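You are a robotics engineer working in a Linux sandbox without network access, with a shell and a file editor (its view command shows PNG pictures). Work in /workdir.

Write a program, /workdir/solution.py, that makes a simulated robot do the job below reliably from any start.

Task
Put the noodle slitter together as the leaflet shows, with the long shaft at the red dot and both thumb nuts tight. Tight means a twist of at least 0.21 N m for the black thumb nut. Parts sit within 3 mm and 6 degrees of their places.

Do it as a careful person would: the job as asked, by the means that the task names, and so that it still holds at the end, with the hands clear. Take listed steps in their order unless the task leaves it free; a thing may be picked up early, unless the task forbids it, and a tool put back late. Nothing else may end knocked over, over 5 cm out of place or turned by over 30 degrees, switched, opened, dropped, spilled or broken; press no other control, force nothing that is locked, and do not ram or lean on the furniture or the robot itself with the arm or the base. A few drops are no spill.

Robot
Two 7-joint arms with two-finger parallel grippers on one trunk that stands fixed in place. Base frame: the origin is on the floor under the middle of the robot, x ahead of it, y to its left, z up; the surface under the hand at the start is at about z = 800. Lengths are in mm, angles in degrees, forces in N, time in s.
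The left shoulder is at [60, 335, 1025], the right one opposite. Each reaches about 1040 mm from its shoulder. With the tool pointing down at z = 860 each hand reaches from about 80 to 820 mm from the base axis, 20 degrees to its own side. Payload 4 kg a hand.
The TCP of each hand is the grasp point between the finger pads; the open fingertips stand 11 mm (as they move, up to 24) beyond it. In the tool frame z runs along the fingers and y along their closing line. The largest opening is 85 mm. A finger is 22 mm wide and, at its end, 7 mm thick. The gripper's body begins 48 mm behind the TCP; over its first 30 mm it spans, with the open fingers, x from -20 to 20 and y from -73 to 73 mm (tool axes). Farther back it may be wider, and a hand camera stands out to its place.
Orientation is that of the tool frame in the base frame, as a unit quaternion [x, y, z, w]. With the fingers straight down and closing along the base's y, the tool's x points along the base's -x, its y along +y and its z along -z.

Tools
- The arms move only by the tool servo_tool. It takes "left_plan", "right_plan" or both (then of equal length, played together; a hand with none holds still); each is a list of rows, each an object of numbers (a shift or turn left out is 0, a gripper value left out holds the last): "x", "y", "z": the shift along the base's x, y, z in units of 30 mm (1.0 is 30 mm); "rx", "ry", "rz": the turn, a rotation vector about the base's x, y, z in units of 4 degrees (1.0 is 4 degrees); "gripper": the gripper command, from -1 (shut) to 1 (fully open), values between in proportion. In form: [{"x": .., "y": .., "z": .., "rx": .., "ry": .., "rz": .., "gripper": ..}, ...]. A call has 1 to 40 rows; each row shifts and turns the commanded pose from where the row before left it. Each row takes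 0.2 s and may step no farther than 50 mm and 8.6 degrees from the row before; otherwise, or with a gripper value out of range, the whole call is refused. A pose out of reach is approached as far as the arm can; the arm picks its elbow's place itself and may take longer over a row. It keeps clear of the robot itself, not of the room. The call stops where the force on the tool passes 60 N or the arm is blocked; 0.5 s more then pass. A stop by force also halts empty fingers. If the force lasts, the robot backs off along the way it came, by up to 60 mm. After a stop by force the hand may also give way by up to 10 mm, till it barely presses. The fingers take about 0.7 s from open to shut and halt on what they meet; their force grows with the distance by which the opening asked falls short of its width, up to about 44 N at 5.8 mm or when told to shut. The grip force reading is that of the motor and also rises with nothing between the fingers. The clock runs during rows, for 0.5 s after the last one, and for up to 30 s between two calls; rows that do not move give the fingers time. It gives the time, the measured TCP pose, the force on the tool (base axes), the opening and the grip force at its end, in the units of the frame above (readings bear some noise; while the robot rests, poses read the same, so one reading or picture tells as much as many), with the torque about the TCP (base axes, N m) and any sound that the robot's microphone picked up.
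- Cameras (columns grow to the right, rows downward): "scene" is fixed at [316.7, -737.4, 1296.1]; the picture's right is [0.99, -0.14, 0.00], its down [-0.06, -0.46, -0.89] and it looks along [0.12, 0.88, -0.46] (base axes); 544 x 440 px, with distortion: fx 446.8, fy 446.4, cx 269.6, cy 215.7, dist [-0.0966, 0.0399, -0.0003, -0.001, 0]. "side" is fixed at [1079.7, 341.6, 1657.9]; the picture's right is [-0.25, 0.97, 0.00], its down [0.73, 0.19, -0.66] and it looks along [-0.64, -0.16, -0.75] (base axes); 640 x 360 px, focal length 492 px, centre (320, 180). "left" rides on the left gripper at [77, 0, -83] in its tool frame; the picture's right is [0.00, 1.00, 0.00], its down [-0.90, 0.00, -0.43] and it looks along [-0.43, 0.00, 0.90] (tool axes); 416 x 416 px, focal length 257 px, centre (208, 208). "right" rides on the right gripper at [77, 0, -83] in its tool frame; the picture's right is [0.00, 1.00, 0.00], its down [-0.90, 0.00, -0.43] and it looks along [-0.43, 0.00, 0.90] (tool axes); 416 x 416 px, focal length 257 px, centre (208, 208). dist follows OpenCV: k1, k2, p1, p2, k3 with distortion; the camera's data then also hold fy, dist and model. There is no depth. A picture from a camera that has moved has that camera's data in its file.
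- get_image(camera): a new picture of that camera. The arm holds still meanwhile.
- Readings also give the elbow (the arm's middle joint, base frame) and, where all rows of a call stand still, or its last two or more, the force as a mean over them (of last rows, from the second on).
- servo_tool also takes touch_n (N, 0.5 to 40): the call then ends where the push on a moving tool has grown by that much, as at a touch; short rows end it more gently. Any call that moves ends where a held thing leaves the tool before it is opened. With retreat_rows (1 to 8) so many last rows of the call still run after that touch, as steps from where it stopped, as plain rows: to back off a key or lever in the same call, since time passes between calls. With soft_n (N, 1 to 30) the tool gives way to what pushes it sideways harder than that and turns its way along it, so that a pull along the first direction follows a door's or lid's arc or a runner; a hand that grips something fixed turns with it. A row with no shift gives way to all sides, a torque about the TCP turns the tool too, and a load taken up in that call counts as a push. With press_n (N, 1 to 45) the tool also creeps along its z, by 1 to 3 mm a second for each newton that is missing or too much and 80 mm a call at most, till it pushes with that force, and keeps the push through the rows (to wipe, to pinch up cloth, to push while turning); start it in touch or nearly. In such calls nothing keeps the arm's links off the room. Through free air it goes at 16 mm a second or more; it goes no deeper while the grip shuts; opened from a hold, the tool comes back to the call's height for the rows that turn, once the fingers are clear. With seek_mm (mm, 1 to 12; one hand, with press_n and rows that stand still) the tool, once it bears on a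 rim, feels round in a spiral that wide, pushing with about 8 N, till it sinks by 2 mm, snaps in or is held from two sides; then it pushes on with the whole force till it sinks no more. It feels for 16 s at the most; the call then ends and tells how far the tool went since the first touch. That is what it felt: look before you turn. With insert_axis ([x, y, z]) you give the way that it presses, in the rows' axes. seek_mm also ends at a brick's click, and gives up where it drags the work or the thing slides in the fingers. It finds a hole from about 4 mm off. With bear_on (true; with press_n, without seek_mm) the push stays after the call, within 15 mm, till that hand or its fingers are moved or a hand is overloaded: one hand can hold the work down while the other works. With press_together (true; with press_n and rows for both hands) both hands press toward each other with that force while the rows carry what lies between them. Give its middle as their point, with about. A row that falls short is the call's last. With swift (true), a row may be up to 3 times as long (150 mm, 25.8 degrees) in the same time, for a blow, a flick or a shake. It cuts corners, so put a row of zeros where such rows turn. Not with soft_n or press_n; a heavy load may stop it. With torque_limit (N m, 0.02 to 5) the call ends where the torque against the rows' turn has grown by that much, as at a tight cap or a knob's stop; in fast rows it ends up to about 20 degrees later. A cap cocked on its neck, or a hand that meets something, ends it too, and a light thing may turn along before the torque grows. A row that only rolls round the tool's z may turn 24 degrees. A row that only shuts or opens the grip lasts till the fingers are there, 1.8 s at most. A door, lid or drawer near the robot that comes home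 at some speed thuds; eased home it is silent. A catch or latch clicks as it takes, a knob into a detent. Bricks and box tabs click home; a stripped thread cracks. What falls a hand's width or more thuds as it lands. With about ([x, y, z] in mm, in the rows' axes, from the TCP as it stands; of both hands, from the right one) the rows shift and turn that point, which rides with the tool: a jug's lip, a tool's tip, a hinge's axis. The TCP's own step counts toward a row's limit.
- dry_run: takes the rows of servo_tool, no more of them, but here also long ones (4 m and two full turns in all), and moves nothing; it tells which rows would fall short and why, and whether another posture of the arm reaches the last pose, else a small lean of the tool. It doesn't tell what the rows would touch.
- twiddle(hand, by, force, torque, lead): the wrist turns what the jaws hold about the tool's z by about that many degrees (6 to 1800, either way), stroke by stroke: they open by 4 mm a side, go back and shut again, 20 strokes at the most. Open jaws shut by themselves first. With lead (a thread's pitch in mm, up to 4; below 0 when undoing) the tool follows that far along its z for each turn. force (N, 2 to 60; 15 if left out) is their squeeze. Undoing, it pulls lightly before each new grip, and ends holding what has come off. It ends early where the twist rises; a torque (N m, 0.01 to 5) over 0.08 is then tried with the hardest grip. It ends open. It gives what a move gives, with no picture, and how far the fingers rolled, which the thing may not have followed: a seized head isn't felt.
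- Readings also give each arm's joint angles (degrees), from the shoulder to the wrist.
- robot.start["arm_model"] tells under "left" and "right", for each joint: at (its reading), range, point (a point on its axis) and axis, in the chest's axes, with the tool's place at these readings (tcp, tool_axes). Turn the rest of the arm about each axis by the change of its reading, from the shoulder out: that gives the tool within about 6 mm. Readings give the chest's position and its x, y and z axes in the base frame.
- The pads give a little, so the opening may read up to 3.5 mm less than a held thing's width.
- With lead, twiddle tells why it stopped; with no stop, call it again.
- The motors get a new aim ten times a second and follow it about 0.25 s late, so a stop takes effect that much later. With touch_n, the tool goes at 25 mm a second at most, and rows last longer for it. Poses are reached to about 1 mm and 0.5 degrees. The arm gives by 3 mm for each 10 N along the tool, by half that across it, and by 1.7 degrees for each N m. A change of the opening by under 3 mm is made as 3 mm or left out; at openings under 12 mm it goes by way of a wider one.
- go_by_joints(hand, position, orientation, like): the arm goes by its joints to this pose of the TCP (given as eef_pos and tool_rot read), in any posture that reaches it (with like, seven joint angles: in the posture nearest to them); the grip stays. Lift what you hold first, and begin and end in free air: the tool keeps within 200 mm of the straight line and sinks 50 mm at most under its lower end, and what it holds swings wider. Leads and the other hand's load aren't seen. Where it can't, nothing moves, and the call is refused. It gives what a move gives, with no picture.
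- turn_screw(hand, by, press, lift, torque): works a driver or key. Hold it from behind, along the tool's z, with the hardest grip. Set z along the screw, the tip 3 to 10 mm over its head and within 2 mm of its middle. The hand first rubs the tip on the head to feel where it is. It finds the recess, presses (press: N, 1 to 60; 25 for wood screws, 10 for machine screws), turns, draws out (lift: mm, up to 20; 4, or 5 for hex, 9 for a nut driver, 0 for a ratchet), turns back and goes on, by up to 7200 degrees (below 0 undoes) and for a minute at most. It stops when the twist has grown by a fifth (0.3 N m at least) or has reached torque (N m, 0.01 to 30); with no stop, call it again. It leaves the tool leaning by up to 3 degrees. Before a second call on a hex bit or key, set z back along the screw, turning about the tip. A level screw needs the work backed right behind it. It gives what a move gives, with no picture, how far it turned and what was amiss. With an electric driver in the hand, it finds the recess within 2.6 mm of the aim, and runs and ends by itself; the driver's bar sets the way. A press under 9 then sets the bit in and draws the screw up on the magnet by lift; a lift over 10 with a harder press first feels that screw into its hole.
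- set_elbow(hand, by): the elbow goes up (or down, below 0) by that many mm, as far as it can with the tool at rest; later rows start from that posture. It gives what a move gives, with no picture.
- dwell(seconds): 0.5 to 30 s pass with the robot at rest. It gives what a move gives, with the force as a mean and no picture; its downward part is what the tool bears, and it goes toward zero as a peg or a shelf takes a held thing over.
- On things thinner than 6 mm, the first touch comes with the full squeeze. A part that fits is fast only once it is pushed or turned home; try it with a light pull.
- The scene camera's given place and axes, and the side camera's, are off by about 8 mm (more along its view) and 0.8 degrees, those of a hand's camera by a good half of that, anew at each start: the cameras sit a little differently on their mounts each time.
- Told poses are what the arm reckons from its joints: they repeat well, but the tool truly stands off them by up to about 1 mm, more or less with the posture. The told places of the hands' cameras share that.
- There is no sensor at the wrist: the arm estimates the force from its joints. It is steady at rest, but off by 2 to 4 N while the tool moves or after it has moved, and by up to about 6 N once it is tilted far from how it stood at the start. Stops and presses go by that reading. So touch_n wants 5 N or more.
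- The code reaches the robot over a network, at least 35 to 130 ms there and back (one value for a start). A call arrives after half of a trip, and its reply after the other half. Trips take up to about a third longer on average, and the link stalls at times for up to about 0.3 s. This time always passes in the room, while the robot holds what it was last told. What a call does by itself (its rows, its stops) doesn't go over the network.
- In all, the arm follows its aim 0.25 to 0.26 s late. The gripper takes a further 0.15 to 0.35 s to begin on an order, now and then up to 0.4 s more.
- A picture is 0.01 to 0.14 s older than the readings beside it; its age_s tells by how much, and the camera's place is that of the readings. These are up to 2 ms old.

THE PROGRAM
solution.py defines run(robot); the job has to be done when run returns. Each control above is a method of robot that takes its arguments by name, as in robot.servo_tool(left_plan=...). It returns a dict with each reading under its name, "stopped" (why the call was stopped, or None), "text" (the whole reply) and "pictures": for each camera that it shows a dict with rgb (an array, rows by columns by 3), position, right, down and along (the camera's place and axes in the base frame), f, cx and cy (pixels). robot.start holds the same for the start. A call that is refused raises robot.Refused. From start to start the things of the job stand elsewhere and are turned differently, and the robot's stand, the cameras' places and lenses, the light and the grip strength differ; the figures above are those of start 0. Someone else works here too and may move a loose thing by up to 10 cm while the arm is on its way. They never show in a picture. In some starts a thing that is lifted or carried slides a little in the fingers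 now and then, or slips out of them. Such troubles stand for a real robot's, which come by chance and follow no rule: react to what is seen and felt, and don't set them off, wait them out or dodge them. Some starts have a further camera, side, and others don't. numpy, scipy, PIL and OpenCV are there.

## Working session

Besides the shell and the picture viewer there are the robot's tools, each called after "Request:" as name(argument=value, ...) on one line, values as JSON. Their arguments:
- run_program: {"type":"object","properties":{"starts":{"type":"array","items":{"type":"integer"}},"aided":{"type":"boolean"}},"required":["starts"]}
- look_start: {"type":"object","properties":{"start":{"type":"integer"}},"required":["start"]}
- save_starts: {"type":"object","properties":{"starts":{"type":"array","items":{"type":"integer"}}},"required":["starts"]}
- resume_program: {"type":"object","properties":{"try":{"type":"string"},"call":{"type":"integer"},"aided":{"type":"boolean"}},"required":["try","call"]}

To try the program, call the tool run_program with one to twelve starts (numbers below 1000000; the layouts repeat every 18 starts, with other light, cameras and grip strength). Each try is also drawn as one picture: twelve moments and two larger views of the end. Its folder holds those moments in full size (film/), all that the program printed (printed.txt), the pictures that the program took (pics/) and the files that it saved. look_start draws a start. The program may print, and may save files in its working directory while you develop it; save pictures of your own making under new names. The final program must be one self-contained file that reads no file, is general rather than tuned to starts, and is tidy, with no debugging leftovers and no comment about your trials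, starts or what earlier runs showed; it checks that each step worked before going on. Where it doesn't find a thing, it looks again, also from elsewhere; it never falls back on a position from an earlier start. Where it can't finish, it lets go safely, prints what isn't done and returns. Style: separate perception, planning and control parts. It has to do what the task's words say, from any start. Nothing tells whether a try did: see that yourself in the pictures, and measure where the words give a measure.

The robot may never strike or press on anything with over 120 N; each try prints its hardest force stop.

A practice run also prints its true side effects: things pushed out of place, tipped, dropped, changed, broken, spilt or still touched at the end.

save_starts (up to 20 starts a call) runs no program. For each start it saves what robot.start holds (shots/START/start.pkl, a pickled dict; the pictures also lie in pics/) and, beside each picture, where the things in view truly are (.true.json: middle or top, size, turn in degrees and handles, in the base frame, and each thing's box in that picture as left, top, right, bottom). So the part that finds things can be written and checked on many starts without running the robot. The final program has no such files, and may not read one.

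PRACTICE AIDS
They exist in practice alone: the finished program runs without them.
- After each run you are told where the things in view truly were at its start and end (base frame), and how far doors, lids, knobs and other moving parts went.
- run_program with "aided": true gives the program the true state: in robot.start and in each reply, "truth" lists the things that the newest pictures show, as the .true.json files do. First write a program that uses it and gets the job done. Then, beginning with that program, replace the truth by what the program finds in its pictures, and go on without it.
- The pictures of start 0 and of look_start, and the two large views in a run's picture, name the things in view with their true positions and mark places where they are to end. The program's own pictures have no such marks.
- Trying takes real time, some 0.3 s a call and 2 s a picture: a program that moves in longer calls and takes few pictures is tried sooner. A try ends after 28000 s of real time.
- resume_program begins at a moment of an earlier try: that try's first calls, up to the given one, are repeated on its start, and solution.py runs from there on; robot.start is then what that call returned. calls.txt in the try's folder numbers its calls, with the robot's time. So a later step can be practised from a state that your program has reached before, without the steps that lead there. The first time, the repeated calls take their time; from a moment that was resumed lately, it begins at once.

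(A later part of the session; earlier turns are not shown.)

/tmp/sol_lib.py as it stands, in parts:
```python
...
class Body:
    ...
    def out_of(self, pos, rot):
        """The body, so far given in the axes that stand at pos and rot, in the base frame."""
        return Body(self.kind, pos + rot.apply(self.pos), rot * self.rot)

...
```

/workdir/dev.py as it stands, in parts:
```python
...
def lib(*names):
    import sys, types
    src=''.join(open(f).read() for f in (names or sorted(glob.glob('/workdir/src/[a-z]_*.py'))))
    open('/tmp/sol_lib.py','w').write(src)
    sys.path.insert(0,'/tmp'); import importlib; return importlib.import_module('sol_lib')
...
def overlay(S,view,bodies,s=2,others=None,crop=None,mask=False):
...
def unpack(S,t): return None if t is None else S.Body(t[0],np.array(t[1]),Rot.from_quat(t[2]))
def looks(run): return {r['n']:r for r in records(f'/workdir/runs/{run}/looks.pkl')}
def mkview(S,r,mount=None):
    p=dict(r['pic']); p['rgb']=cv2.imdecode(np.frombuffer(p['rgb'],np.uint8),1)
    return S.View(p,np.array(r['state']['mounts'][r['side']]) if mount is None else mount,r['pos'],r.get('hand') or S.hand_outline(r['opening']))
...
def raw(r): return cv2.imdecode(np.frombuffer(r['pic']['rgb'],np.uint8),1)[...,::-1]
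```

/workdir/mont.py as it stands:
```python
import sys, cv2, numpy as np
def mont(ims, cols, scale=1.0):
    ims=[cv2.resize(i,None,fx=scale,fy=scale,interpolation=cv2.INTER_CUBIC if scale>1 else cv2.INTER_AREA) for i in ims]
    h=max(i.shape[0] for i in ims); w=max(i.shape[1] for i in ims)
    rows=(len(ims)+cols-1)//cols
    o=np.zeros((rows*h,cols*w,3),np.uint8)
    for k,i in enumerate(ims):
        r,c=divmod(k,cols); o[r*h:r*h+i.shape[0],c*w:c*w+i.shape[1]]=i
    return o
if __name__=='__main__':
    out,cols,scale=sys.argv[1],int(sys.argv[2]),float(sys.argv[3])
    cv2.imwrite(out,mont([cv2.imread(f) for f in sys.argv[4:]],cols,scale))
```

```bash
cd /workdir && sed -n 1,290p src/e_act.py
```

```text
# ======================================================================================
# Control
# ======================================================================================

TABLE_GUESS = 800.0
TOUCH = 8.0
PALM_ROOM = 43.0
NUT_LEAD, NUT_TWIST, NUT_SNUG = 1.25, 0.35, 25.0
ATTEMPTS = 5
PECKS = [(0, 0), (1.4, 0), (-1.4, 0), (0, 1.3), (0, -1.3), (1.4, 1.3), (-1.4, -1.3), (1.4, -1.3), (-1.4, 1.3),
         (2.8, 0), (-2.8, 0)]
PARKED = {"left": Pose(np.array([330.0, 520.0, 1120.0]), 180), "right": Pose(np.array([330.0, -480.0, 1120.0]), 180)}
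OVERVIEWS = {"right": [(330, -280), (590, -280)],
             "left": [(330, 560), (590, 560), (590, 280), (590, 0), (330, 0), (330, 280)]}
TURNED_VIEWS = {"right": [(400, -120, 210, yaw, 0) for yaw in (90, 180, 290)],
                "left": [(420, 200, 200, yaw, 0) for yaw in (290, 200, 110, 20)] + [(560, 200, 230, 15, 25)]}


class Arm:
    """One arm with its gripper and its camera; `load` is the thing that it holds, in the tool's axes."""

    def __init__(self, robot, side):
        self.robot, self.side = robot, side
        self.mount = np.zeros(6)
        self.load = None
        self.read(robot.start)

    def read(self, reply):
        self.pos = np.array(reply[self.side + "_eef_pos"], float)
        self.rot = Rotation.from_quat(reply[self.side + "_tool_rot"])
        self.opening = float(reply[self.side + "_gripper_width"])
        self.joints = np.array(reply[self.side + "_joint angles"], float)

    @property
    def twist(self):
        """How far the joints that roll the upper arm and the forearm stand from their middle."""
        return float(np.abs(self.joints[[2, 4]]).max())

    @property
    def pose(self):
        yaw, pitch, _ = (self.rot * FINGERS_DOWN.inv()).as_euler("ZYX", degrees=True)
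        return unwound(self.side, Pose(self.pos, yaw, -pitch))

    @property
    def held(self):
        return self.load and self.load.out_of(self.pos, self.rot)

    def hold(self, body):
        self.load = body.into(self.pos, self.rot)

    def boxes(self):
        return np.vstack([hand_boxes(self.opening)] + ([box_round(self.load)] if self.load else []))

    def call(self, control, **arguments):
        """Uses one of the robot's controls; gives the reason if it was stopped."""
        try:
            reply = getattr(self.robot, control)(**arguments)
        except self.robot.Refused as refusal:
            raise Trouble(f"the robot refused: {refusal}") from refusal
        self.read(reply)
        return reply["stopped"]

    def play(self, rows, **options):
        for first in range(0, len(rows), 40):
            stopped = self.call("servo_tool", **{self.side + "_plan": rows[first:first + 40]}, **options)
            self.check_load(settle=bool(stopped))
            if stopped:
                return stopped
        return None

    def check_load(self, settle):
        if self.load and settle:
            self.call("dwell", seconds=0.5)
        if self.load and self.opening < WIDTH[self.load.kind] - 5:
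            kind, self.load = self.load.kind, None
            raise Trouble(f"the {kind} slipped out of the fingers")

    def follow(self, poses, opening=None, rest=1, **options):
        rows, pos, rot = [], self.pos, self.rot
        for pose in poses:
            values = np.r_[(pose.pos - pos) / 30, (pose.rot * rot.inv()).as_rotvec(degrees=True) / 4]
            rows.append(dict(zip(("x", "y", "z", "rx", "ry", "rz"), map(float, values))))
            pos, rot = pose.pos, pose.rot
        if opening is not None:
            rows[-1]["gripper"] = opening / 42.5 - 1
        return self.play(rows + [{}] * rest, **options)

    def take_posture(self, pose, joints):
        self.call("go_by_joints", hand=self.side, position=pose.pos.tolist(), orientation=pose.rot.as_quat().tolist(),
                  like=joints)
        self.check_load(settle=False)

    def is_at(self, goal):
        return np.linalg.norm(self.pos - goal.pos) < 5 and (self.rot * goal.rot.inv()).magnitude() < 0.05

    def straight(self, goal, pace):
        start = self.pose
        return start.steps_to(Pose(goal.pos, start.yaw + wrap(goal.yaw - start.yaw), goal.lean), pace)

    def go(self, goal, pace=30.0):
        """Moves straight to the goal, through free air."""
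        stopped = self.follow(self.straight(goal, pace))
        if stopped:
            raise Trouble(f"the {self.side} arm was stopped: {stopped}")

    def feel(self, goal, pace=5.0, force=TOUCH):
        """Moves gently to the goal; tells whether it touched something on the way."""
        return bool(self.follow(self.straight(goal, pace), rest=0, touch_n=force))

    def line_up(self, goal, within):
        """Comes down onto the goal, again if it misses it sideways."""
        self.go(goal, 10)
        for _ in range(3):
            if span(self.pos, goal.pos) > within or abs(wrap(self.pose.yaw - goal.yaw)) > within:
                self.go(goal.raised(4), 10)
                self.go(goal, 10)

    def grip(self, opening):
        self.play([{"gripper": opening / 42.5 - 1}, {}])

    def release(self):
        self.load = None
        self.grip(min(self.opening + 16, 85))

    def rise(self, height):
        self.go(self.pose.raised(height))

    def look(self, past_load=False):
        picture = self.robot.get_image(camera=self.side)["pictures"][self.side]
        hand = hand_outline(self.opening) + ([self.load.hull()] if past_load and self.load else [])
        return View(picture, self.mount, self.pos, hand)


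class Fitter:
    """Carries out the job: the left arm assembles, the right one fetches what lies too far away."""

    def __init__(self, robot):
        self.arms = {side: Arm(robot, side) for side in ("right", "left")}
        self.arm = self.arms["left"]
        self.scene = Scene(TABLE_GUESS)
        self.steps = leaflet_steps()

    # ---- Getting about ----------------------------------------------------------------

    def travel(self, arm, goal, opening=None):
        for other in self.arms.values():
            if other is not arm:
                self.park(other)
        self.cross(arm, goal, opening)

    def park(self, arm):
        if span(arm.pos, PARKED[arm.side].pos) > 30 or arm.pos[2] < PARKED[arm.side].pos[2] - 30:
            self.cross(arm, PARKED[arm.side])

    def cross(self, arm, goal, opening=None):
        """Goes to the goal above all things, untwisting the arm where that is needed."""
        if arm.twist > (110 if arm.load else 80):
            self.untwist(arm, goal)
        self.fly(arm, goal, opening)
        if arm.twist > 120 or not arm.is_at(goal):
            self.untwist(arm, goal)
            self.fly(arm, goal, opening)
        if not arm.is_at(goal):
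            raise Trouble(f"the {arm.side} arm does not get there")

    def fly(self, arm, goal, opening=None):
        poses = route(arm.side, arm.pose, goal, arm.boxes(), self.scene, bool(arm.load))
        stopped = arm.follow(poses, None if arm.load else opening, rest=2)
        if stopped:
            raise Trouble(f"the {arm.side} arm was stopped: {stopped}")

    def untwist(self, arm, goal):
        pose, joints = easy_posture(arm.side, goal, self.scene.table)
        self.fly(arm, pose)
        arm.take_posture(pose, joints)

    # ---- Looking round ----------------------------------------------------------------

    def tour(self, arm, turned_views=False):
        stops = [(x, y, 300, 180, -25) for x, y in OVERVIEWS[arm.side]] + turned_views * TURNED_VIEWS[arm.side]
        views = []
        for x, y, height, yaw, lean in stops:
            self.travel(arm, Pose(np.array([x, y, self.scene.table + height]), yaw, lean), 85)
            views.append(arm.look(past_load=True))
        return views

    def get_ready(self):
        """Brings the arms into a known posture, finds all things and calibrates the cameras on them."""
        scene = self.scene
        for side, arm in self.arms.items():
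            arm.take_posture(*easy_posture(side, PARKED[side], scene.table))
        views = {side: self.tour(arm, True) for side, arm in self.arms.items()}
        for side, arm in self.arms.items():
            arm.mount, scene.table = rough_mount(views[side], TABLE_GUESS)
        leaflet = find_leaflet(views["left"], scene.table)
        if leaflet is not None:
            scene.leaflet = leaflet
        scene.take_stock(views["left"] + views["right"])
        rise = self.feel_table() - scene.table
        self.arm.mount = refine_mount(self.arm.mount, views["left"], scene.bodies(), rise)
        scene.table += rise
        scene.leaflet += rise * UP
        helper = self.arms["right"]
        helper.mount = refine_mount(helper.mount, views["right"], [body.copy() for body in scene.bodies()], 0.0)
        scene.take_stock(views["left"] + views["right"])

    def feel_table(self):
        """The table's height: the lower of two touches, since one may land on an overlooked part."""
        arm, touches = self.arm, []
        for _ in range(2):
            above = Pose(free_spot(self.scene, arm.pos, ["left"], touches) + (fingertip(20) + 30) * UP, 180)
            self.travel(arm, above, 20)
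            if not arm.feel(above.raised(-55), 2, 6):
                raise Trouble("the table is not where the pictures show it")
            touches.append(arm.pos - fingertip(arm.opening) * UP)
            arm.go(above)
        low, high = sorted(touch[2] for touch in touches)
        return (low + high) / 2 if high - low < 2 else low

    def survey(self, thorough):
        views = [view for arm in self.arms.values() for view in self.tour(arm, thorough)]
        self.scene.take_stock(views)
        return views

    def look_round(self, near):
        side, poses = viewpoints(near, self.scene.table)
        views = []
        for pose in poses:
            self.travel(self.arms[side], pose, 85)
            views.append(self.arms[side].look())
        return views

    # ---- Picking up -------------------------------------------------------------------

    def pick(self, arm, part, grasp):
        scene = self.scene
        self.travel(arm, grasp.raised(HOVER), grasp_opening(part))
        skew = grasp.yaw - part.yaw
        if not scene.refit_loose(part, arm.look()):
            raise Trouble(f"the {part.kind} is not where it was")
        yaw = part.yaw + skew if part.kind in ("plate", "crank") else grasp.yaw
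        if part.kind == "gear":
            yaw += wrap(part.yaw + TOOTH_PITCH / 2 - yaw, TOOTH_PITCH)
        self.close_on(arm, part, grasp_pose(part, yaw, grasp.lean))
        scene.loose.remove(part)
        arm.go(arm.pose.raised(30), 10)

    def close_on(self, arm, part, grasp):
        arm.go(grasp.raised(25))
        if arm.feel(grasp):
            raise Trouble(f"the fingers met something beside the {part.kind}")
        arm.grip(0)
        if abs(arm.opening + 1.5 - WIDTH[part.kind]) > 3.5:
            raise Trouble(f"the fingers missed the {part.kind}")
        if part.kind == "plate":
            part.rot = turned(part.yaw + wrap(arm.pose.yaw - part.yaw, 180))
        arm.hold(part)
        arm.load.pos[1] = 0.0

    def set_down(self, arm, near):
        """Puts the load on a bare place that the left arm reaches."""
        spot = free_spot(self.scene, near, {arm.side, "left"})
        goal = tool_for(arm.load, spot, bearing(spot - SHOULDERS[arm.side]) + 180)
        self.travel(arm, goal.raised(20))
        arm.feel(goal.raised(-8), 3)
        body = arm.held
        arm.release()
        self.scene.loose.append(Body(body.kind, np.r_[body.pos[:2], self.scene.table], turned(body.yaw)))
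        arm.rise(40)

    def fetch(self, kind):
        """Takes a part of this kind into the left hand; the right arm or a leaning hand brings a far one nearer."""
        scene = self.scene
        parts = sorted((part for part in scene.loose if part.kind == kind),
                       key=lambda part: span(part.pos, scene.frame.pos))
        if not parts:
            raise Trouble(f"no {kind} is in sight")
        for part in parts:
            plan = plan_grasp("left", part, scene)
            if plan and plan[1] > 2:
                return self.pick(self.arm, part, plan[0])
        plans = [(plan, side) for side in (["left"] if kind in RACK_PLACES else self.arms)
                 if (plan := plan_grasp(side, parts[0], scene, (0, -8, -16, -24, 8, 16)))]
        if not plans:
            raise Trouble(f"the {kind} is out of reach")
        (grasp, _), side = max(plans, key=lambda entry: min(entry[0][1], 10) - abs(entry[0][0].lean) / 4)
        self.pick(self.arms[side], parts[0], grasp)
        if kind in RACK_PLACES:
            return None
        self.set_down(self.arms[side], parts[0].pos)
```

```bash
cd /workdir && sed -n 290,540p src/e_act.py; cat build.py debug_tail.py ed.py x_drop.py
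```

```text
        self.set_down(self.arms[side], parts[0].pos)
        part = scene.loose[-1]
        plan = plan_grasp("left", part, scene)
        if not plan:
            raise Trouble(f"the {kind} is out of reach")
        return self.pick(self.arm, part, plan[0])

    # ---- Fitting parts ----------------------------------------------------------------

    def sight(self, place, level, ahead=0.0, aside=0.0, yaw=None):
        """Holds the load above its place, and measures both it and the frame in one picture."""
        arm, scene = self.arm, self.scene
        yaw = frame_yaw("left", scene.frame) if yaw is None else yaw
        above = scene.frame.at((*place.pos[:2], level)) + ahead * heading(yaw) + aside * heading(yaw + 90)
        self.travel(arm, tool_for(arm.load, above, yaw))
        view = arm.look()
        if place.kind not in TIPS:
            arm.hold(find_load(arm.held, view, arm.pose.yaw))
        if not scene.refit_frame(view, arm.held, keep_yaw=True):
            raise Trouble("the frame is not where it was")
        return view

    def shaft_tip(self, place, view):
        """The top of the shaft that runs through this place; the shaft may lean in its socket."""
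        shaft = next(part for part in self.scene.built if part.kind in TIPS and span(part.pos, place.pos) < 5)
        tip, score = find_tip(TIPS[shaft.kind], self.scene.on_frame(shaft).top, view, 8)
        if score < LEAST_MATCH:
            raise Trouble(f"the top of the {shaft.kind} is not to be seen")
        return tip

    def over(self, point, yaw=None):
        return tool_for(self.arm.load, point, frame_yaw("left", self.scene.frame) if yaw is None else yaw)

    def yaw_for(self, yaw, period):
        """The tool's yaw that gives the load this yaw, up to its symmetry."""
        return self.arm.pose.yaw + wrap(yaw - self.arm.held.yaw, period)

    def enter(self, mouth, depth, gap=3.0, within=0.6):
        """Lowers the load past the pose where it begins to go on; if it bears there, tries again close by."""
        arm = self.arm
        arm.go(mouth.raised(max(arm.pos[2] - mouth.pos[2] - 5, gap + 7)))
        for ahead, aside in PECKS:
            aim = mouth.shifted(ahead * heading(mouth.yaw) + aside * heading(mouth.yaw + 90))
            arm.line_up(aim.raised(gap), within)
            if not arm.feel(aim.raised(-depth), 2, 6) or arm.pos[2] < mouth.pos[2] - 4:
                return
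            arm.go(aim.raised(gap + 4), 10)
        raise Trouble(f"the {arm.load.kind} did not go on")

    def lower(self, seat, pace=3.0):
        """Lowers the load till it bears; tells whether that is at its seat."""
        self.arm.feel(seat.raised(-6), pace)
        return self.arm.pos[2] < seat.pos[2] + 2.5

    def push_home(self, seat, pace=3.0):
        """Lowers the load to its seat, feeling round for the way if it catches."""
        arm = self.arm
        if not (self.lower(seat, pace) or self.lower(seat, pace)):
            arm.play([{}] * 3, press_n=10, seek_mm=2)
            if not self.lower(seat, pace) and arm.pos[2] > seat.pos[2] + 4:
                raise Trouble(f"the {arm.load.kind} stands {arm.pos[2] - seat.pos[2]:.0f} mm too high")

    def fit_shaft(self, place):
        arm, scene = self.arm, self.scene
        spot = free_spot(scene, scene.frame.pos, ["left"])
        self.travel(arm, tool_for(arm.load, spot + 60 * UP, bearing(spot - scene.frame.pos)))
        arm.hold(find_load(arm.held, arm.look(), arm.pose.yaw))
        self.sight(place, SOCKET_TOP + 20)
        seat = self.over(scene.frame.at(place.pos))
        self.enter(seat.raised(SOCKET_TOP - BASE_TOP), 7)
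        self.push_home(seat)

    def fit_disc(self, place):
        arm, scene = self.arm, self.scene
        tip = self.shaft_tip(place, self.sight(place, CROSSING, ahead=30))
        meshing = place.kind == scene.built[-1].kind == "gear"
        yaw = self.yaw_for(scene.frame.yaw + TOOTH_PITCH / 2 - scene.built[-1].yaw, TOOTH_PITCH) if meshing else None
        self.enter(self.over(tip.pos, yaw), 8)
        seat = self.over(scene.frame.at(place.pos), yaw)
        lowest = tip.pos[2] - PALM_ROOM
        if meshing:
            self.mesh(seat)
        elif seat.pos[2] - 6 > lowest:
            self.push_home(seat, 5)
        else:
            arm.feel(seat.raised(lowest - seat.pos[2]))

    def mesh(self, seat):
        """Lowers a gear into the teeth of its mate, turning it a little when teeth meet."""
        arm = self.arm
        for turn in (0, 7.5, -7.5, 11, 4, -4):
            turned_seat = self.over(arm.load.out_of(seat.pos, seat.rot).pos, seat.yaw + turn)
            if turn:
                arm.go(turned_seat.raised(DISC_HEIGHT + 3), 5)
            if self.lower(turned_seat):
                return
        raise Trouble("the gears do not mesh")

    def fit_plate(self, place):
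        frame = self.scene.frame
        self.sight(place, CROSSING, aside=55)
        seat = self.over(frame.at(place.pos), self.yaw_for(frame.yaw, 180))
        self.enter(seat.raised(STUD_TOP - SHOULDER_TOP), 12, gap=18, within=0.35)
        self.push_home(seat)

    def fit_bush(self, place):
        view = self.sight(place, CROSSING, ahead=30)
        self.enter(self.over(self.shaft_tip(place, view).pos), 7)
        seat = self.over(self.scene.frame.at(place.pos))
        self.arm.feel(seat.raised(PLATE_TOP - BUSH_LEVEL + 2), 3)
        self.push_home(seat, 2)

    def fit_nut(self, place):
        arm, frame = self.arm, self.scene.frame
        view = self.sight(place, CROSSING, ahead=30)
        stud = frame.at((*place.pos[:2], STUD_TOP))
        tip, score = find_tip("stud tip", stud, view, 3)
        self.enter(self.over(tip.pos if score > LEAST_MATCH else stud), 15)
        self.screw_down()

    def screw_down(self):
        """Turns the held nut till it takes the twist, then snugs it up with the hardest grip."""
        arm, yaw = self.arm, self.arm.pose.yaw
        arm.load = None
        for _ in range(6):
            stopped = arm.call("twiddle", hand=arm.side, by=1800, force=15, torque=NUT_TWIST, lead=NUT_LEAD)
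            if stopped:
                break
        if "torque asked" not in (stopped or ""):
            raise Trouble(f"the nut did not get tight: {stopped}")
        arm.follow(arm.pose.steps_to(unwound(arm.side, Pose(arm.pos, yaw)), 10))
        arm.grip(0)
        arm.go(Pose(arm.pos, yaw - NUT_SNUG))

    def fit_crank(self, place):
        arm, frame = self.arm, self.scene.frame
        goal = frame.yaw + place.yaw
        yaw = self.yaw_for(goal, 360)
        knob_in_view = abs(wrap(yaw - goal)) > 90
        view = self.sight(place, CROSSING, ahead=30 * (not knob_in_view), aside=40 * knob_in_view, yaw=yaw)
        tip = self.shaft_tip(place, view)
        yaw = self.yaw_for(goal + wrap(tip.yaw - goal, 90), 360)
        self.enter(self.over(tip.pos, yaw), 8)
        self.push_home(self.over(frame.at(place.pos), yaw))
        self.aim_crank(place)

    def aim_crank(self, place):
        """Turns the held crank, and its shaft with it, the way that the leaflet shows."""
        arm = self.arm
        arm.go(self.over(arm.held.pos + 0.5 * UP, self.yaw_for(self.scene.on_frame(place).yaw, 360)))

    def refit(self, part, place):
        """Takes hold of a part that is on the frame but not yet home, and brings it there."""
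        arm, body = self.arm, self.scene.on_frame(part)
        plan = plan_grasp("left", body, self.scene)
        if not plan or plan[1] < 1:
            raise Trouble(f"there is no room to take hold of the {part.kind}")
        self.travel(arm, plan[0].raised(HOVER), grasp_opening(body))
        self.close_on(arm, body, plan[0])
        seat = self.over(np.r_[arm.held.pos[:2], self.scene.on_frame(place).pos[2]], arm.pose.yaw)
        if part.kind == "nut":
            self.screw_down()
        elif part.kind == "gear":
            self.mesh(seat)
        else:
            self.push_home(seat)
        if part.kind == "crank":
            self.aim_crank(place)

    def find_built(self, place):
        """The part at or above its place, looked for from both sides if need be; None if it is not there."""
        arm, scene = self.arm, self.scene
        yaw = frame_yaw("left", scene.frame)
        level = ABOVE_CRANK if place.kind == "crank" else CROSSING + 25
        for aside in (25, -25):
            self.travel(arm, Pose(scene.frame.at((*place.pos[:2], level)) + aside * heading(yaw + 90), yaw), 85)
            view = arm.look()
            if scene.refit_frame(view, scene.on_frame(place)) and (part := scene.find_built(place, view)):
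                return part
        return None

    # ---- The job ----------------------------------------------------------------------

    def fit_part(self, place):
        ways = {"short shaft": self.fit_shaft, "long shaft": self.fit_shaft, "plate": self.fit_plate,
                "bush": self.fit_bush, "nut": self.fit_nut, "crank": self.fit_crank}
        if not self.arm.load:
            self.fetch(place.kind)
        ways.get(place.kind, self.fit_disc)(place)

    def recover(self, failures):
        """Frees the hands and finds all things anew; after a second failure the load is taken up afresh."""
        for arm in self.arms.values():
            if not arm.load:
                arm.release()
        self.survey(thorough=failures > 1)
        for arm in self.arms.values():
            if arm.load and arm.load.kind not in RACK_PLACES and (failures > 1 or arm is not self.arm):
                self.set_down(arm, arm.pos)

    def build(self, place):
        for failures in range(ATTEMPTS):
            try:
                if failures:
                    self.recover(failures)
                part = failures and not self.arm.load and self.find_built(place)
                if not part:
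                    self.fit_part(place)
                elif part.kind == "nut" or not sits_right(part, place):
                    self.refit(part, place)
                self.arm.release()
                self.arm.rise(70 if place.kind == "crank" else 40)
                part = self.find_built(place)
                if not (part and sits_right(part, place)):
                    raise Trouble(f"the {place.kind} is not at its place")
                self.scene.built.append(as_built(part, place))
                return
            except Trouble as trouble:
                print(f"Trouble with the {place.kind}: {trouble}")
        raise Trouble(f"the {place.kind} could not be fitted")

    def assemble(self):
        for place in self.steps[len(self.scene.built):]:
            self.build(place)

    def withdraw(self):
        for arm in self.arms.values():
            if arm.load:
                self.set_down(arm, arm.pos)
            arm.release()
            self.park(arm)


def run(robot):
    fitter = Fitter(robot)
    for stage in ((fitter.get_ready, fitter.assemble), (fitter.withdraw,)):
        try:
            for work in stage:
                work()
        except Trouble as trouble:
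            print("Stopped:", trouble)
    missing = [place.kind for place in fitter.steps[len(fitter.scene.built):]]
    print("Not fitted: " + ", ".join(missing) if missing else "The slitter is assembled.")
#!/usr/bin/env python3
"""build.py final | build.py dev [run_folder call] [extra.py]"""
import sys, glob, pickle
src=''.join(open(f).read() for f in sorted(glob.glob('/workdir/src/[a-z]_*.py')))
a=sys.argv[1:]
if a[0]=='dev':
    extra=''.join(open(x).read() for x in a if x.endswith('.py')); a=[x for x in a if not x.endswith('.py')]
    res=None
    if len(a)>1:
        fh=open(f'/workdir/runs/{a[1]}/states.pkl','rb')
        while True:
            try: n,st=pickle.load(fh)
            except EOFError: break
            if n==int(a[2]): res=(n,st)
        assert res
    src+='\n'+extra+f'\n_RESUME = {res!r}\n'.replace('np.float64','float')+open('/workdir/debug_tail.py').read()
compile(src,'solution.py','exec')
open('/workdir/solution.py','w').write(src)


# ---------------------------------------------------------------- DEV ONLY
import pickle, traceback, sys, builtins, time as _time
np.set_printoptions(precision=2, suppress=True, linewidth=200)
_D = {"n": 0, "fitter": None, "truth": None, "seeks": [], "said": []}
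def _log(*a):
    with open("log.txt", "a") as fh: builtins.print(*a, file=fh)
def print(*a):
    _log(">>", *a); _D["said"].append(f"#{_D['n']} " + " ".join(map(str, a))[:110])
def _pack(b): return None if b is None else (b.kind, b.pos.tolist(), b.rot.as_quat().tolist())
def _unpack(t): return None if t is None else Body(t[0], np.array(t[1]), Rotation.from_quat(t[2]))
def _state(f):
    s = f.scene
    return dict(table=s.table, outline=None if s.outline is None else s.outline.tolist(), frame=_pack(s.frame), rack=_pack(s.rack),
                leaflet=s.leaflet.round(1).tolist(), loose=[_pack(b) for b in s.loose], built=[_pack(b) for b in s.built], yaws=list(s.frame_yaws),
                mounts={k: a.mount.tolist() for k, a in f.arms.items()}, loads={k: _pack(a.load) for k, a in f.arms.items()})
def _restore(f, d):
    s = f.scene
    s.table, s.outline, s.frame, s.rack = d["table"], np.array(d["outline"]), _unpack(d["frame"]), _unpack(d["rack"])
    s.frame_yaws = d.get("yaws", [])
    s.leaflet = np.array(d["leaflet"]).reshape(-1, 3); s.loose = [_unpack(b) for b in d["loose"]]; s.built = [_unpack(b) for b in d["built"]]
    for k, a in f.arms.items(): a.mount = np.array(d["mounts"][k]); a.load = _unpack(d["loads"][k])
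def _short(t): return (t or "").replace('stopped in ', '').replace('the force on the tool changed by as much as was asked', 'TOUCH').split("; the commanded")[0]
class _Robot:
    def __init__(self, robot): self._r = robot; self.start = robot.start; self.Refused = robot.Refused
    def __getattr__(self, name):
        def call(**k):
            r = getattr(self._r, name)(**k); _D["n"] += 1
            if "clock" in r: _D["clock"] = r["clock"]
            if name == "get_image": _D["truth"] = r.get("truth")
            opts = {a: b for a, b in k.items() if not a.endswith("_plan") and a not in ("position", "orientation", "like", "camera", "hand")}
            side = k.get("hand") or ("right" if "right_plan" in k else "left")
            extra = " | ".join(l for l in r["text"].split("\n") if l and not l.startswith(("left", "right", "chest", "clock", "stopped")))[:300] if name != "get_image" else ""
            if name not in ("get_image", "dwell") and (opts or r.get("stopped") or extra):
                went = [l[-22:] for l in r["text"].split("\n") if "went since" in l]
                _log(f"  #{_D['n']} {name} {opts} pos {r[side+'_eef_pos']} F {r[side+'_ft_force']} Tz {r[side+'_wrist_torque'][2]} w {r[side+'_gripper_width']} stop={_short(r.get('stopped'))} {went or ''} {extra}")
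            elif name == "dwell" and extra: _log(f"  #{_D['n']} dwell {extra}")
            if "seek_mm" in k: _D["seeks"].append(f's{len(_D["fitter"].scene.built)}')
            return r
        return call
_NAMES = {"ring": "ring", "spacer": "spacer", "gear": "gear", "bush": "bush", "nut": "nut", "plate": "plate", "short shaft": "short", "long shaft": "long", "crank": "crank", "frame": "frame", "rack": "rack"}
def _true(body):
    T = _D["truth"]
    if isinstance(T, dict): T = T.get("things", [])
    T = [t for t in T or [] if _NAMES.get(body.kind, "?") in t["name"]]
    if not T: return ""
    c = body.at((0, 0, HEIGHT[body.kind] / 2)); t = min(T, key=lambda t: np.linalg.norm(np.array(t["centre"]) - c))
    return f" TRUE {t['centre']} foot {t['foot_top_z'][0]} yaw {t['yaw']} tilt {t['tilt']}"
_look = Arm.look
def _look2(self, *a, **k):
    v = _look(self, *a, **k); v.n = _D["n"]
    pic = dict(rgb=np.asarray(v.raw["rgb"]), **{k: v.raw[k] for k in ("position", "right", "down", "along", "f", "cx", "cy")})
    pic["rgb"] = cv2.imencode(".png", pic["rgb"])[1].tobytes()
    with open("looks.pkl", "ab") as fh:
        pickle.dump(dict(n=v.n, side=self.side, pic=pic, pos=self.pos, rot=self.rot.as_quat(), opening=self.opening, hand=v.hand, truth=_D["truth"], state=_state(_D["fitter"]), why=sys._getframe(1).f_code.co_name), fh)
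    return v
Arm.look = _look2
_vinit = View.__init__
def _vinit2(self, picture, *a): self.raw = picture; _vinit(self, picture, *a)
View.__init__ = _vinit2
_fit = fit
def fit(body, views, leeway, others=(), **k):
    b0 = body.copy(); m = _fit(body, views, leeway, others, **k)
    why = sys._getframe(1).f_code.co_name
    if len(views) == 1 and why != "find_stray" and not (why == "find_built" and m < 0.5 and sys._getframe(1).f_locals.get("height")) and why not in ("rating", "<lambda>", "<listcomp>", "<genexpr>", "find_tip"):
        _log(f"  fit#{views[0].n} {why} {body.kind} m={m:.2f} pos {body.pos} d {body.pos-b0.pos} yaw {body.yaw:.1f} ({wrap(body.yaw-b0.yaw):+.1f}) tilt {body.tilt:.1f}{_true(body)}")
        with open("fits.pkl", "ab") as fh: pickle.dump(dict(n=views[0].n, why=why, before=_pack(b0), after=_pack(body), m=m, others=[_pack(o) for o in others if o is not body]), fh)
    return m
_ftip = find_tip
def find_tip(kind, near, view, *a, **k):
    tip, m = _ftip(kind, near, view, *a, **k)
    if tip:
        _log(f"  tip#{view.n} {kind} m={m:.2f} off {_D['fitter'].scene.frame.rot.inv().apply(tip.pos-near)} yaw {tip.yaw:.1f}")
        with open("fits.pkl", "ab") as fh: pickle.dump(dict(n=view.n, why="tip", before=_pack(tip), after=_pack(tip), m=m, others=[]), fh)
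    return tip, m
_grip = Arm.grip
def _grip2(self, opening):
    _grip(self, opening); _log(f"  #{_D['n']} grip {opening:.0f} -> {self.opening} pos {self.pos}" + (f" load underside {self.held.pos[2] - _D['fitter'].scene.table:.1f}" if self.load else ""))
Arm.grip = _grip2
_rel = Arm.release
def _rel2(self):
    if self.load: _log(f"  release {self.load.kind} at {_D['fitter'].scene.frame.local(self.held.pos)}")
    _rel(self)
Arm.release = _rel2
_line = Arm.line_up
def _line2(self, goal, *a, **k):
    if sys._getframe(1).f_locals.get("ahead") or sys._getframe(1).f_locals.get("aside"): _D["seeks"].append(len(_D["fitter"].scene.built))
    n = _D["n"]; _line(self, goal, *a, **k); _log(f"  #{_D['n']} line_up in {_D['n']-n}: err {self.pos-goal.pos} yaw {wrap(self.pose.yaw-goal.yaw):.2f} lean {goal.lean:.1f}")
Arm.line_up = _line2
def _mark(name):
    orig = getattr(Fitter, name)
    def wrapped(self, *a, **k):
        _log(f"== call {_D['n']} t={_D.get('clock')} step {len(self.scene.built)} {name} {getattr(a[0], 'kind', a[0]) if a else ''}")
        with open("states.pkl", "ab") as fh: pickle.dump((_D["n"], _state(self)), fh)
        return orig(self, *a, **k)
    setattr(Fitter, name, wrapped)
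_mark("build"); _mark("recover")
_untw = Fitter.untwist
def _untw2(self, arm, goal):
    j = arm.joints; _untw(self, arm, goal); _log(f"  #{_D['n']} untwist {arm.side} load={arm.load and arm.load.kind} {j.round()} -> {arm.joints.round()}"); _D["untw"] = _D.get("untw", 0) + 1
Fitter.untwist = _untw2
_stock = Scene.take_stock
def _stock2(self, views, *a, **k):
    _stock(self, views, *a, **k)
    kinds = [b.kind for b in self.loose + self.built]
    lack = {k: n - kinds.count(k) for k, n in COUNT.items() if n != kinds.count(k)}
    _log("  stock", f"table {self.table:.1f}", self.frame and (self.frame.pos, round(self.frame.yaw, 1)), self.rack and (self.rack.pos, round(self.rack.yaw, 1)), len(self.loose), "built", len(self.built), "lack", lack)
Scene.take_stock = _stock2
_finit = Fitter.__init__
def _finit2(self, robot):
    _finit(self, robot); _D["fitter"] = self
    if _RESUME:
        _D["n"] = _RESUME[0]; _restore(self, _RESUME[1]); self.get_ready = lambda: None
Fitter.__init__ = _finit2
_run = run
def run(robot):
    try: _run(_Robot(robot))
    except Exception: _log(traceback.format_exc()); _D["said"].append(traceback.format_exc()[-500:])
    builtins.print("\n".join(_D["said"][-8:]))
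    builtins.print("END calls", _D["n"], "t", _D.get("clock"), "pecks", _D["seeks"], "untwists", _D.get("untw"))
    _log("END calls", _D["n"], "t", _D.get("clock"), "seeks", _D["seeks"])
B,C,D,E='/workdir/src/b_shapes.py','/workdir/src/c_see.py','/workdir/src/d_plan.py','/workdir/src/e_act.py'
A='/workdir/src/a_head.py'; T='/workdir/debug_tail.py'
def sub(path, a, b):
    s=open(path).read(); assert s.count(a)==1, (path,a,s.count(a)); open(path,'w').write(s.replace(a,b))
def between(path, a, b, new):
    s=open(path).read(); i=s.index(a); j=s.index(b,i) if b else len(s); open(path,'w').write(s[:i]+new+s[j:])
def _assemble(self):
    """practice only: drop parts on purpose and photograph where they land"""
    arm, scene = self.arm, self.scene
    rng = np.random.default_rng(int(scene.frame.pos[0] * 10) % 1000)
    for kind in ("short shaft", "long shaft", "crank", "ring", "spacer", "gear", "bush", "nut", "plate"):
        try:
            self.fetch(kind)
            onframe = rng.random() < 0.3 and kind not in ("plate",)
            spot = free_spot(scene, scene.frame.pos + [-60, 0, 0], ["left"], _D.setdefault("spots", [])[-1:])
            yaw, tilt, z = bearing(spot - SHOULDERS["left"]) + 180 + rng.uniform(-90, 90), rng.uniform(25, 50), rng.uniform(40, 110)
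            if onframe: spot, yaw, tilt, z = scene.frame.at((rng.uniform(-60, 60), rng.choice([-1, 1]) * rng.uniform(32, 50), 0)), frame_yaw("left", scene.frame), 10, 150
            _D["spots"].append(spot)
            self.travel(arm, tool_for(arm.load, spot + z * UP, yaw, tilt if kind != "plate" else 10))
            arm.release(); arm.call("dwell", seconds=2); arm.rise(60)
            _log("DROP", kind, _D["n"], spot, onframe)
            scene.loose, keep = [], scene.loose
            views = self.tour(arm); scene.loose = keep
            T = _D["truth"]; near = spot
            places = [p for p, s in scene.unexplained(views)]
            old = _D.setdefault("old", [])
            places = [p for p in places if all(span(p, o) > 45 for o in old)]
            _log("PLACES", [(p[:2].round().tolist(), round(s, 2)) for p, s in scene.unexplained(views)])
            if places: near = min(places, key=lambda p: span(p, spot))
            if span(near, spot) > 200: near = spot
            views = self.look_round(near)
            m, body = scene.find_stray(kind, views, near)
            _log("STRAY", kind, _D["n"], near.round().tolist(), round(m, 2), body and (body.middle, round(body.tilt), _true(body)))
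            old.append(near)
            if body: _D.setdefault("strays", []).append(body); scene.loose.append(Body(body.kind, body.pos, body.rot)); scene.loose[-1].dropped = True
        except Trouble as t:
            _log("trouble", kind, t); arm.release()
_fetch = Fitter.fetch
Fitter.assemble = _assemble
```

```bash
cd /workdir && cat dev.py show.py t10.py t11.py t9.py; grep -h "DROP\|STRAY\|trouble" runs/016_start3*/log.txt | cut -c1-230; nproc
```

```text
import json, glob, numpy as np, cv2
from scipy.spatial.transform import Rotation as Rot
np.set_printoptions(precision=2,suppress=True,linewidth=200)
def load(path):
    d=json.load(open(path[:-4]+'.json'))
    for k in ('position','right','down','along'): d[k]=np.array(d[k])
    d['rgb']=cv2.imread(path)[...,::-1].copy(); d['path']=path
    return d
def grid(img,x0,y0,x1,y1,s=8,step=10):
    c=cv2.resize(img[y0:y1,x0:x1,::-1],None,fx=s,fy=s,interpolation=cv2.INTER_CUBIC)
    for x in range((x0//step+1)*step,x1,step):
        X=int((x-x0+.5)*s); cv2.line(c,(X,0),(X,8),(0,255,255),1); cv2.putText(c,str(x),(X-12,20),0,.35,(0,255,255))
    for y in range((y0//step+1)*step,y1,step):
        Y=int((y-y0+.5)*s); cv2.line(c,(0,Y),(8,Y),(0,255,255),1); cv2.putText(c,str(y),(10,Y+4),0,.35,(0,255,255))
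    return c
import pickle, time
from mont import mont
def lib(*names):
    import sys, types
    src=''.join(open(f).read() for f in (names or sorted(glob.glob('/workdir/src/[a-z]_*.py'))))
    open('/tmp/sol_lib.py','w').write(src)
    sys.path.insert(0,'/tmp'); import importlib; return importlib.import_module('sol_lib')
def truth(s):
    return json.load(open(f'/workdir/shots/{s%18}/pics/000_scene.true.json'))['things']
def overlay(S,view,bodies,s=2,others=None,crop=None,mask=False):
    im=cv2.resize(view.rgb[...,::-1].clip(0,255).astype(np.uint8),None,fx=s,fy=s,interpolation=cv2.INTER_CUBIC)
    if mask:
        m=cv2.resize(view.clear,None,fx=s,fy=s)<0.5; im[m,1]=np.minimum(im[m,1].astype(int)+50,255)
    for b in bodies:
        _,px,_=S.visible_edges(b,view,bodies if others is None else others)
        for p in px: cv2.circle(im,tuple(((p+.5)*s*16-8).round().astype(int)),12,(0,255,0),-1,cv2.LINE_AA,4)
    if crop is not None:
        c=((view.project(crop[0])+.5)*s).astype(int); r=crop[1]
        im=cv2.copyMakeBorder(im,r,r,r,r,0); c=np.clip(c,0,int(416*s)); im=im[c[1]:c[1]+2*r,c[0]:c[0]+2*r]
    return im
def records(path):
    out=[]
    with open(path,'rb') as fh:
        while True:
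            try: out.append(pickle.load(fh))
            except EOFError: return out
def unpack(S,t): return None if t is None else S.Body(t[0],np.array(t[1]),Rot.from_quat(t[2]))
def looks(run): return {r['n']:r for r in records(f'/workdir/runs/{run}/looks.pkl')}
def mkview(S,r,mount=None):
    p=dict(r['pic']); p['rgb']=cv2.imdecode(np.frombuffer(p['rgb'],np.uint8),1)
    return S.View(p,np.array(r['state']['mounts'][r['side']]) if mount is None else mount,r['pos'],r.get('hand') or S.hand_outline(r['opening']))
def mkscene(S,d):
    s=S.Scene(d['table']); s.outline=None if d['outline'] is None else np.array(d['outline']); s.frame=unpack(S,d['frame']); s.rack=unpack(S,d['rack'])
    s.leaflet=np.array(d['leaflet']).reshape(-1,3); s.loose=[unpack(S,b) for b in d['loose']]; s.built=[unpack(S,b) for b in d['built']]
    return s
def raw(r): return cv2.imdecode(np.frombuffer(r['pic']['rgb'],np.uint8),1)[...,::-1]
"""show.py run scale cols n[:x0,y0,x1,y1][r] ..."""
from dev import *
import sys,os
S=lib()
if os.path.exists('v/a.png'): os.remove('v/a.png')
run=sys.argv[1]; s=float(sys.argv[2]); cols=int(sys.argv[3]); ims=[]
L=looks(run); F=records(f'runs/{run}/fits.pkl')
for a in sys.argv[4:]:
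    if '_start' in a: run=a; L=looks(run); F=records(f'runs/{run}/fits.pkl'); continue
    plain=a.endswith('r'); a=a.rstrip('r'); n,*box=a.split(':'); n=int(n)
    v=mkview(S,L[n])
    fs=[f for f in F if f['n']==n]
    im=cv2.resize(np.ascontiguousarray(raw(L[n])),None,fx=s,fy=s,interpolation=cv2.INTER_CUBIC)
    if not plain:
        for f in fs:
            b=unpack(S,f['after']); o=[unpack(S,t) for t in f['others']]
            _,px,_=S.visible_edges(b,v,o)
            for p in px: cv2.circle(im,tuple(((p+.5)*s*16-8).round().astype(int)),14,(0,255,0),-1,cv2.LINE_AA,4)
    if box:
        x0,y0,x1,y1=[int(int(t)*s) for t in box[0].split(',')]; im=np.ascontiguousarray(im[y0:y1,x0:x1])
    cv2.putText(im,str(n),(4,16),0,.5,(0,255,255)); ims.append(im)
cv2.imwrite('v/a.png',mont(ims,cols))
"""first examination view of every stray, cropped"""
from dev import *
import sys,re
S=lib(); ims=[]
for run in sys.argv[1:]:
    L=looks(run)
    for l in open(f'runs/{run}/log.txt'):
        m=re.match(r'STRAY (.*?) (\d+) (\[.*?\])',l)
        if m:
            n=int(m[2]); near=np.array(eval(m[3])); ns=[k for k in L if L[k]['why']=='look_round' and n-16<k<=n][-4:]
            v=mkview(S,L[ns[1]]); im=overlay(S,v,[],s=1.3,crop=(near,105)); cv2.putText(im,f'{run[-2:]} {m[1]} {n}',(2,12),0,.45,(0,0,255)); ims.append(im)
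cv2.imwrite('v/a.png',mont(ims,9))
from dev import *
import sys,re
S=lib(); ims=[]
for run,n,near,r in [('016_start34',74,(498,261,814),70),('016_start36',74,(451,108,806),70),('016_start36',108,(402,313,806),70),('016_start35',110,(688,504,806),70)]:
    L=looks(run); ns=[k for k in L if L[k]['why']=='look_round' and n-16<k<=n][-4:]
    for k in ns:
        v=mkview(S,L[k]); v.rgb=raw(L[k])[...,::-1].astype(np.float32); im=overlay(S,v,[],s=3,crop=(np.array(near,float),190)); ims.append(im)
cv2.imwrite('v/a.png',mont(ims,4))
"""offline find_built on all check views: present, absent (a later place); prints the odd ones"""
from dev import *
import sys, collections
S=lib(); R=collections.defaultdict(list); steps=S.leaflet_steps()
f=S.fit; ms=[]
def g(body,*a,**k):
    m=f(body,*a,**k)
    if sys._getframe(1).f_code.co_name=='find_built': ms.append((round(m,2),round(float(body.pos[2]-800),1)))
    return m
S.fit=g
for run in sorted(glob.glob('runs/'+sys.argv[1]+'*')):
    run=run[5:]; LL=looks(run); top=max(len(r['state']['built']) for r in LL.values())
    if run in ('013_start20',): continue
    V=[(n,r) for n,r in LL.items() if r['why'] in('is_built','find_built')]
    for i,(n,r) in enumerate(V):
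        sc=mkscene(S,r['state']); k=len(sc.built); place=steps[k]
        if k==top and k<19 or (i+1<len(V) and len(V[i+1][1]['state']['built'])==k and V[i+1][0]>n+3): continue
        if len(sys.argv)>2 and not any(x in place.kind for x in sys.argv[2:]): continue
        v=mkview(S,r); ok=sc.refit_frame(v,sc.on_frame(place)); ms.clear()
        p=sc.find_built(place,v); R[place.kind,'there'].append(ms[0][0] if ms else 0)
        if not(p and S.sits_right(p,place)): print('MISS',run,n,k,place.kind,ok,place.pos[2],ms)
        if k+1<len(steps):
            sc.built.append(place); nx=steps[k+1]; ms.clear(); p=sc.find_built(nx,v); R[nx.kind,'absent'].append(max([m[0] for m in ms] or [0]))
            if p: print('FALSE',run,n,k+1,nx.kind,nx.pos[2],ms)
for k in sorted(R): print(k,len(R[k]),np.percentile(R[k],[0,10,50,90,100]))
DROP short shaft 52 [495.24 189.49 799.49] True
STRAY short shaft 74 [496.0, 274.0, 805.0] 0.34 (array([499.06, 261.41, 812.14]), 82, ' TRUE [498.0, 261.0, 814.0] foot 797.0 yaw -17.0 tilt 99')
DROP long shaft 84 [416.68  80.72 799.49] True
trouble long shaft the robot refused: it found no way there; nothing moved
DROP crank 117 [375.   455.   799.49] False
STRAY crank 139 [388.0, 422.0, 805.0] 0.52 (array([386.42, 437.12, 815.34]), 12, '')
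DROP ring 149 [465.   -85.   799.49] False
STRAY ring 170 [468.0, -92.0, 805.0] 0.71 (array([469.63, -91.61, 805.51]), 4, ' TRUE [470.0, -91.0, 806.0] foot 800.0 yaw 67.0 tilt 0')
DROP spacer 183 [315.   155.   799.49] False
STRAY spacer 208 [344.0, 188.0, 805.0] 0.64 (array([344.29, 187.67, 806.91]), 0, '')
DROP gear 218 [495.   485.   799.49] False
STRAY gear 242 [494.0, 580.0, 805.0] 0.26 (array([482.58, 580.64, 818.1 ]), 85, '')
DROP bush 252 [315.   -10.   799.49] False
STRAY bush 274 [220.0, -48.0, 805.0] 0.29 (array([ 212.27, -101.9 ,  809.54]), 72, '')
DROP nut 286 [495.   485.   799.49] False
STRAY nut 308 [442.0, 454.0, 805.0] 0.59 (array([442.63, 453.78, 808.57]), 162, '')
DROP plate 318 [315.   110.   799.49] False
STRAY plate 340 [332.0, 96.0, 805.0] 0.56 (array([319.62, 109.77, 806.54]), 1, '')
DROP short shaft 52 [405.   350.   799.84] False
STRAY short shaft 76 [320.0, 344.0, 806.0] 0.25 (array([252.26, 340.96, 805.27]), 91, ' TRUE [91.0, 276.0, 6.0] foot -2.0 yaw 132.0 tilt 90')
DROP long shaft 86 [585.   545.   799.84] False
STRAY long shaft 110 [644.0, 548.0, 806.0] 0.47 (array([682.3 , 503.19, 808.27]), 91, ' TRUE [688.0, 504.0, 806.0] foot 798.0 yaw -148.0 tilt 90')
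trouble crank the crank slipped out of the fingers
trouble ring the ring slipped out of the fingers
DROP spacer 137 [405.   350.   799.84] False
STRAY spacer 159 [448.0, 276.0, 806.0] 0.81 (array([451.51, 274.74, 806.88]), 0, '')
DROP gear 169 [645.   185.   799.84] False
STRAY gear 189 [656.0, 178.0, 806.0] 0.71 (array([656.18, 176.7 , 806.45]), 0, '')
DROP bush 199 [405.   350.   799.84] False
STRAY bush 223 [462.0, 352.0, 806.0] 0.68 (array([461.63, 350.54, 810.22]), 171, '')
DROP nut 233 [555.01 192.76 799.84] True
STRAY nut 255 [504.0, 288.0, 806.0] 0.23 (array([530.89, 236.61, 843.69]), 90, '')
DROP plate 278 [405.   -40.   799.84] False
STRAY plate 302 [390.0, -46.0, 806.0] 0.6 (array([408.3 , -36.13, 813.03]), 5, '')
DROP short shaft 52 [541.55  97.58 799.79] True
STRAY short shaft 74 [512.0, 88.0, 806.0] 0.47 (array([451.34, 101.66, 807.61]), 88, ' TRUE [451.0, 108.0, 806.0] foot 799.0 yaw 75.0 tilt 90')
DROP long shaft 84 [465.   395.   799.79] False
STRAY long shaft 108 [446.0, 358.0, 806.0] 0.49 (array([406.02, 310.91, 812.98]), 95, ' TRUE [402.0, 313.0, 806.0] foot 798.0 yaw 136.0 tilt 90')
DROP crank 118 [450.   -70.   799.79] False
STRAY crank 138 [372.0, -4.0, 806.0] 0.67 (array([367.03, -12.28, 810.67]), 90, '')
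DROP ring 150 [570.   335.   799.79] False
STRAY ring 172 [574.0, 330.0, 806.0] 0.84 (array([572.92, 325.79, 805.98]), 0, ' TRUE [573.0, 325.0, 806.0] foot 800.0 yaw 95.0 tilt 0')
trouble spacer the spacer is not where it was
trouble gear the gear is not where it was
DROP bush 188 [450.    20.   799.79] False
STRAY bush 211 [424.0, -80.0, 806.0] 0.54 (array([424.11, -81.28, 815.77]), 168, '')
DROP nut 227 [510.   395.   799.79] False
STRAY nut 247 [562.0, 396.0, 806.0] 0.78 (array([562.6 , 397.06, 807.5 ]), 179, '')
DROP plate 259 [480.    20.   799.79] False
STRAY plate 279 [472.0, 36.0, 806.0] 0.79 (array([474.32,  16.73, 804.98]), 0, ' TRUE [474.0, 16.0, 805.0] foot 800.0 yaw 100.0 tilt 0')
2
```

```bash
cd /workdir && cat > t12.py <<'E'
from dev import *
import sys,re
S=lib(); ims=[]
for run,n,near,r in [('016_start36',247,(562.6,397,808),70),('016_start35',223,(461.6,350.5,810),70),('016_start36',211,(424,-81,812),70),('016_start34',308,(442.6,453.8,808),70),('016_start34',242,(490,580,812),70)]:
    L=looks(run); ns=[k for k in L if L[k]['why']=='look_round' and n-16<k<=n][-4:]
    for k in ns:
        v=mkview(S,L[k]); v.rgb=raw(L[k])[...,::-1].astype(np.float32); im=overlay(S,v,[],s=5,crop=(np.array(near,float),130)); ims.append(im)
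cv2.imwrite('v/a.png',mont(ims,4))
ims=[]
for run in ['015_start27','015_start28','015_start29','015_start31']:
    L=looks(run)
    for k in [k for k in L if L[k]['why']=='fit_shaft'][:1]:
        r=L[k]; v=mkview(S,r); v.rgb=raw(r)[...,::-1].astype(np.float32)
        b=unpack(S,r['state']['loads']['left']).out_of(r['pos'],Rot.from_quat(r['rot']))
        ims.append(overlay(S,v,[],s=8,crop=(b.pos,150)))
cv2.imwrite('v/b.png',mont(ims,4))
E
python3 t12.py
```

```text
(no output)
```

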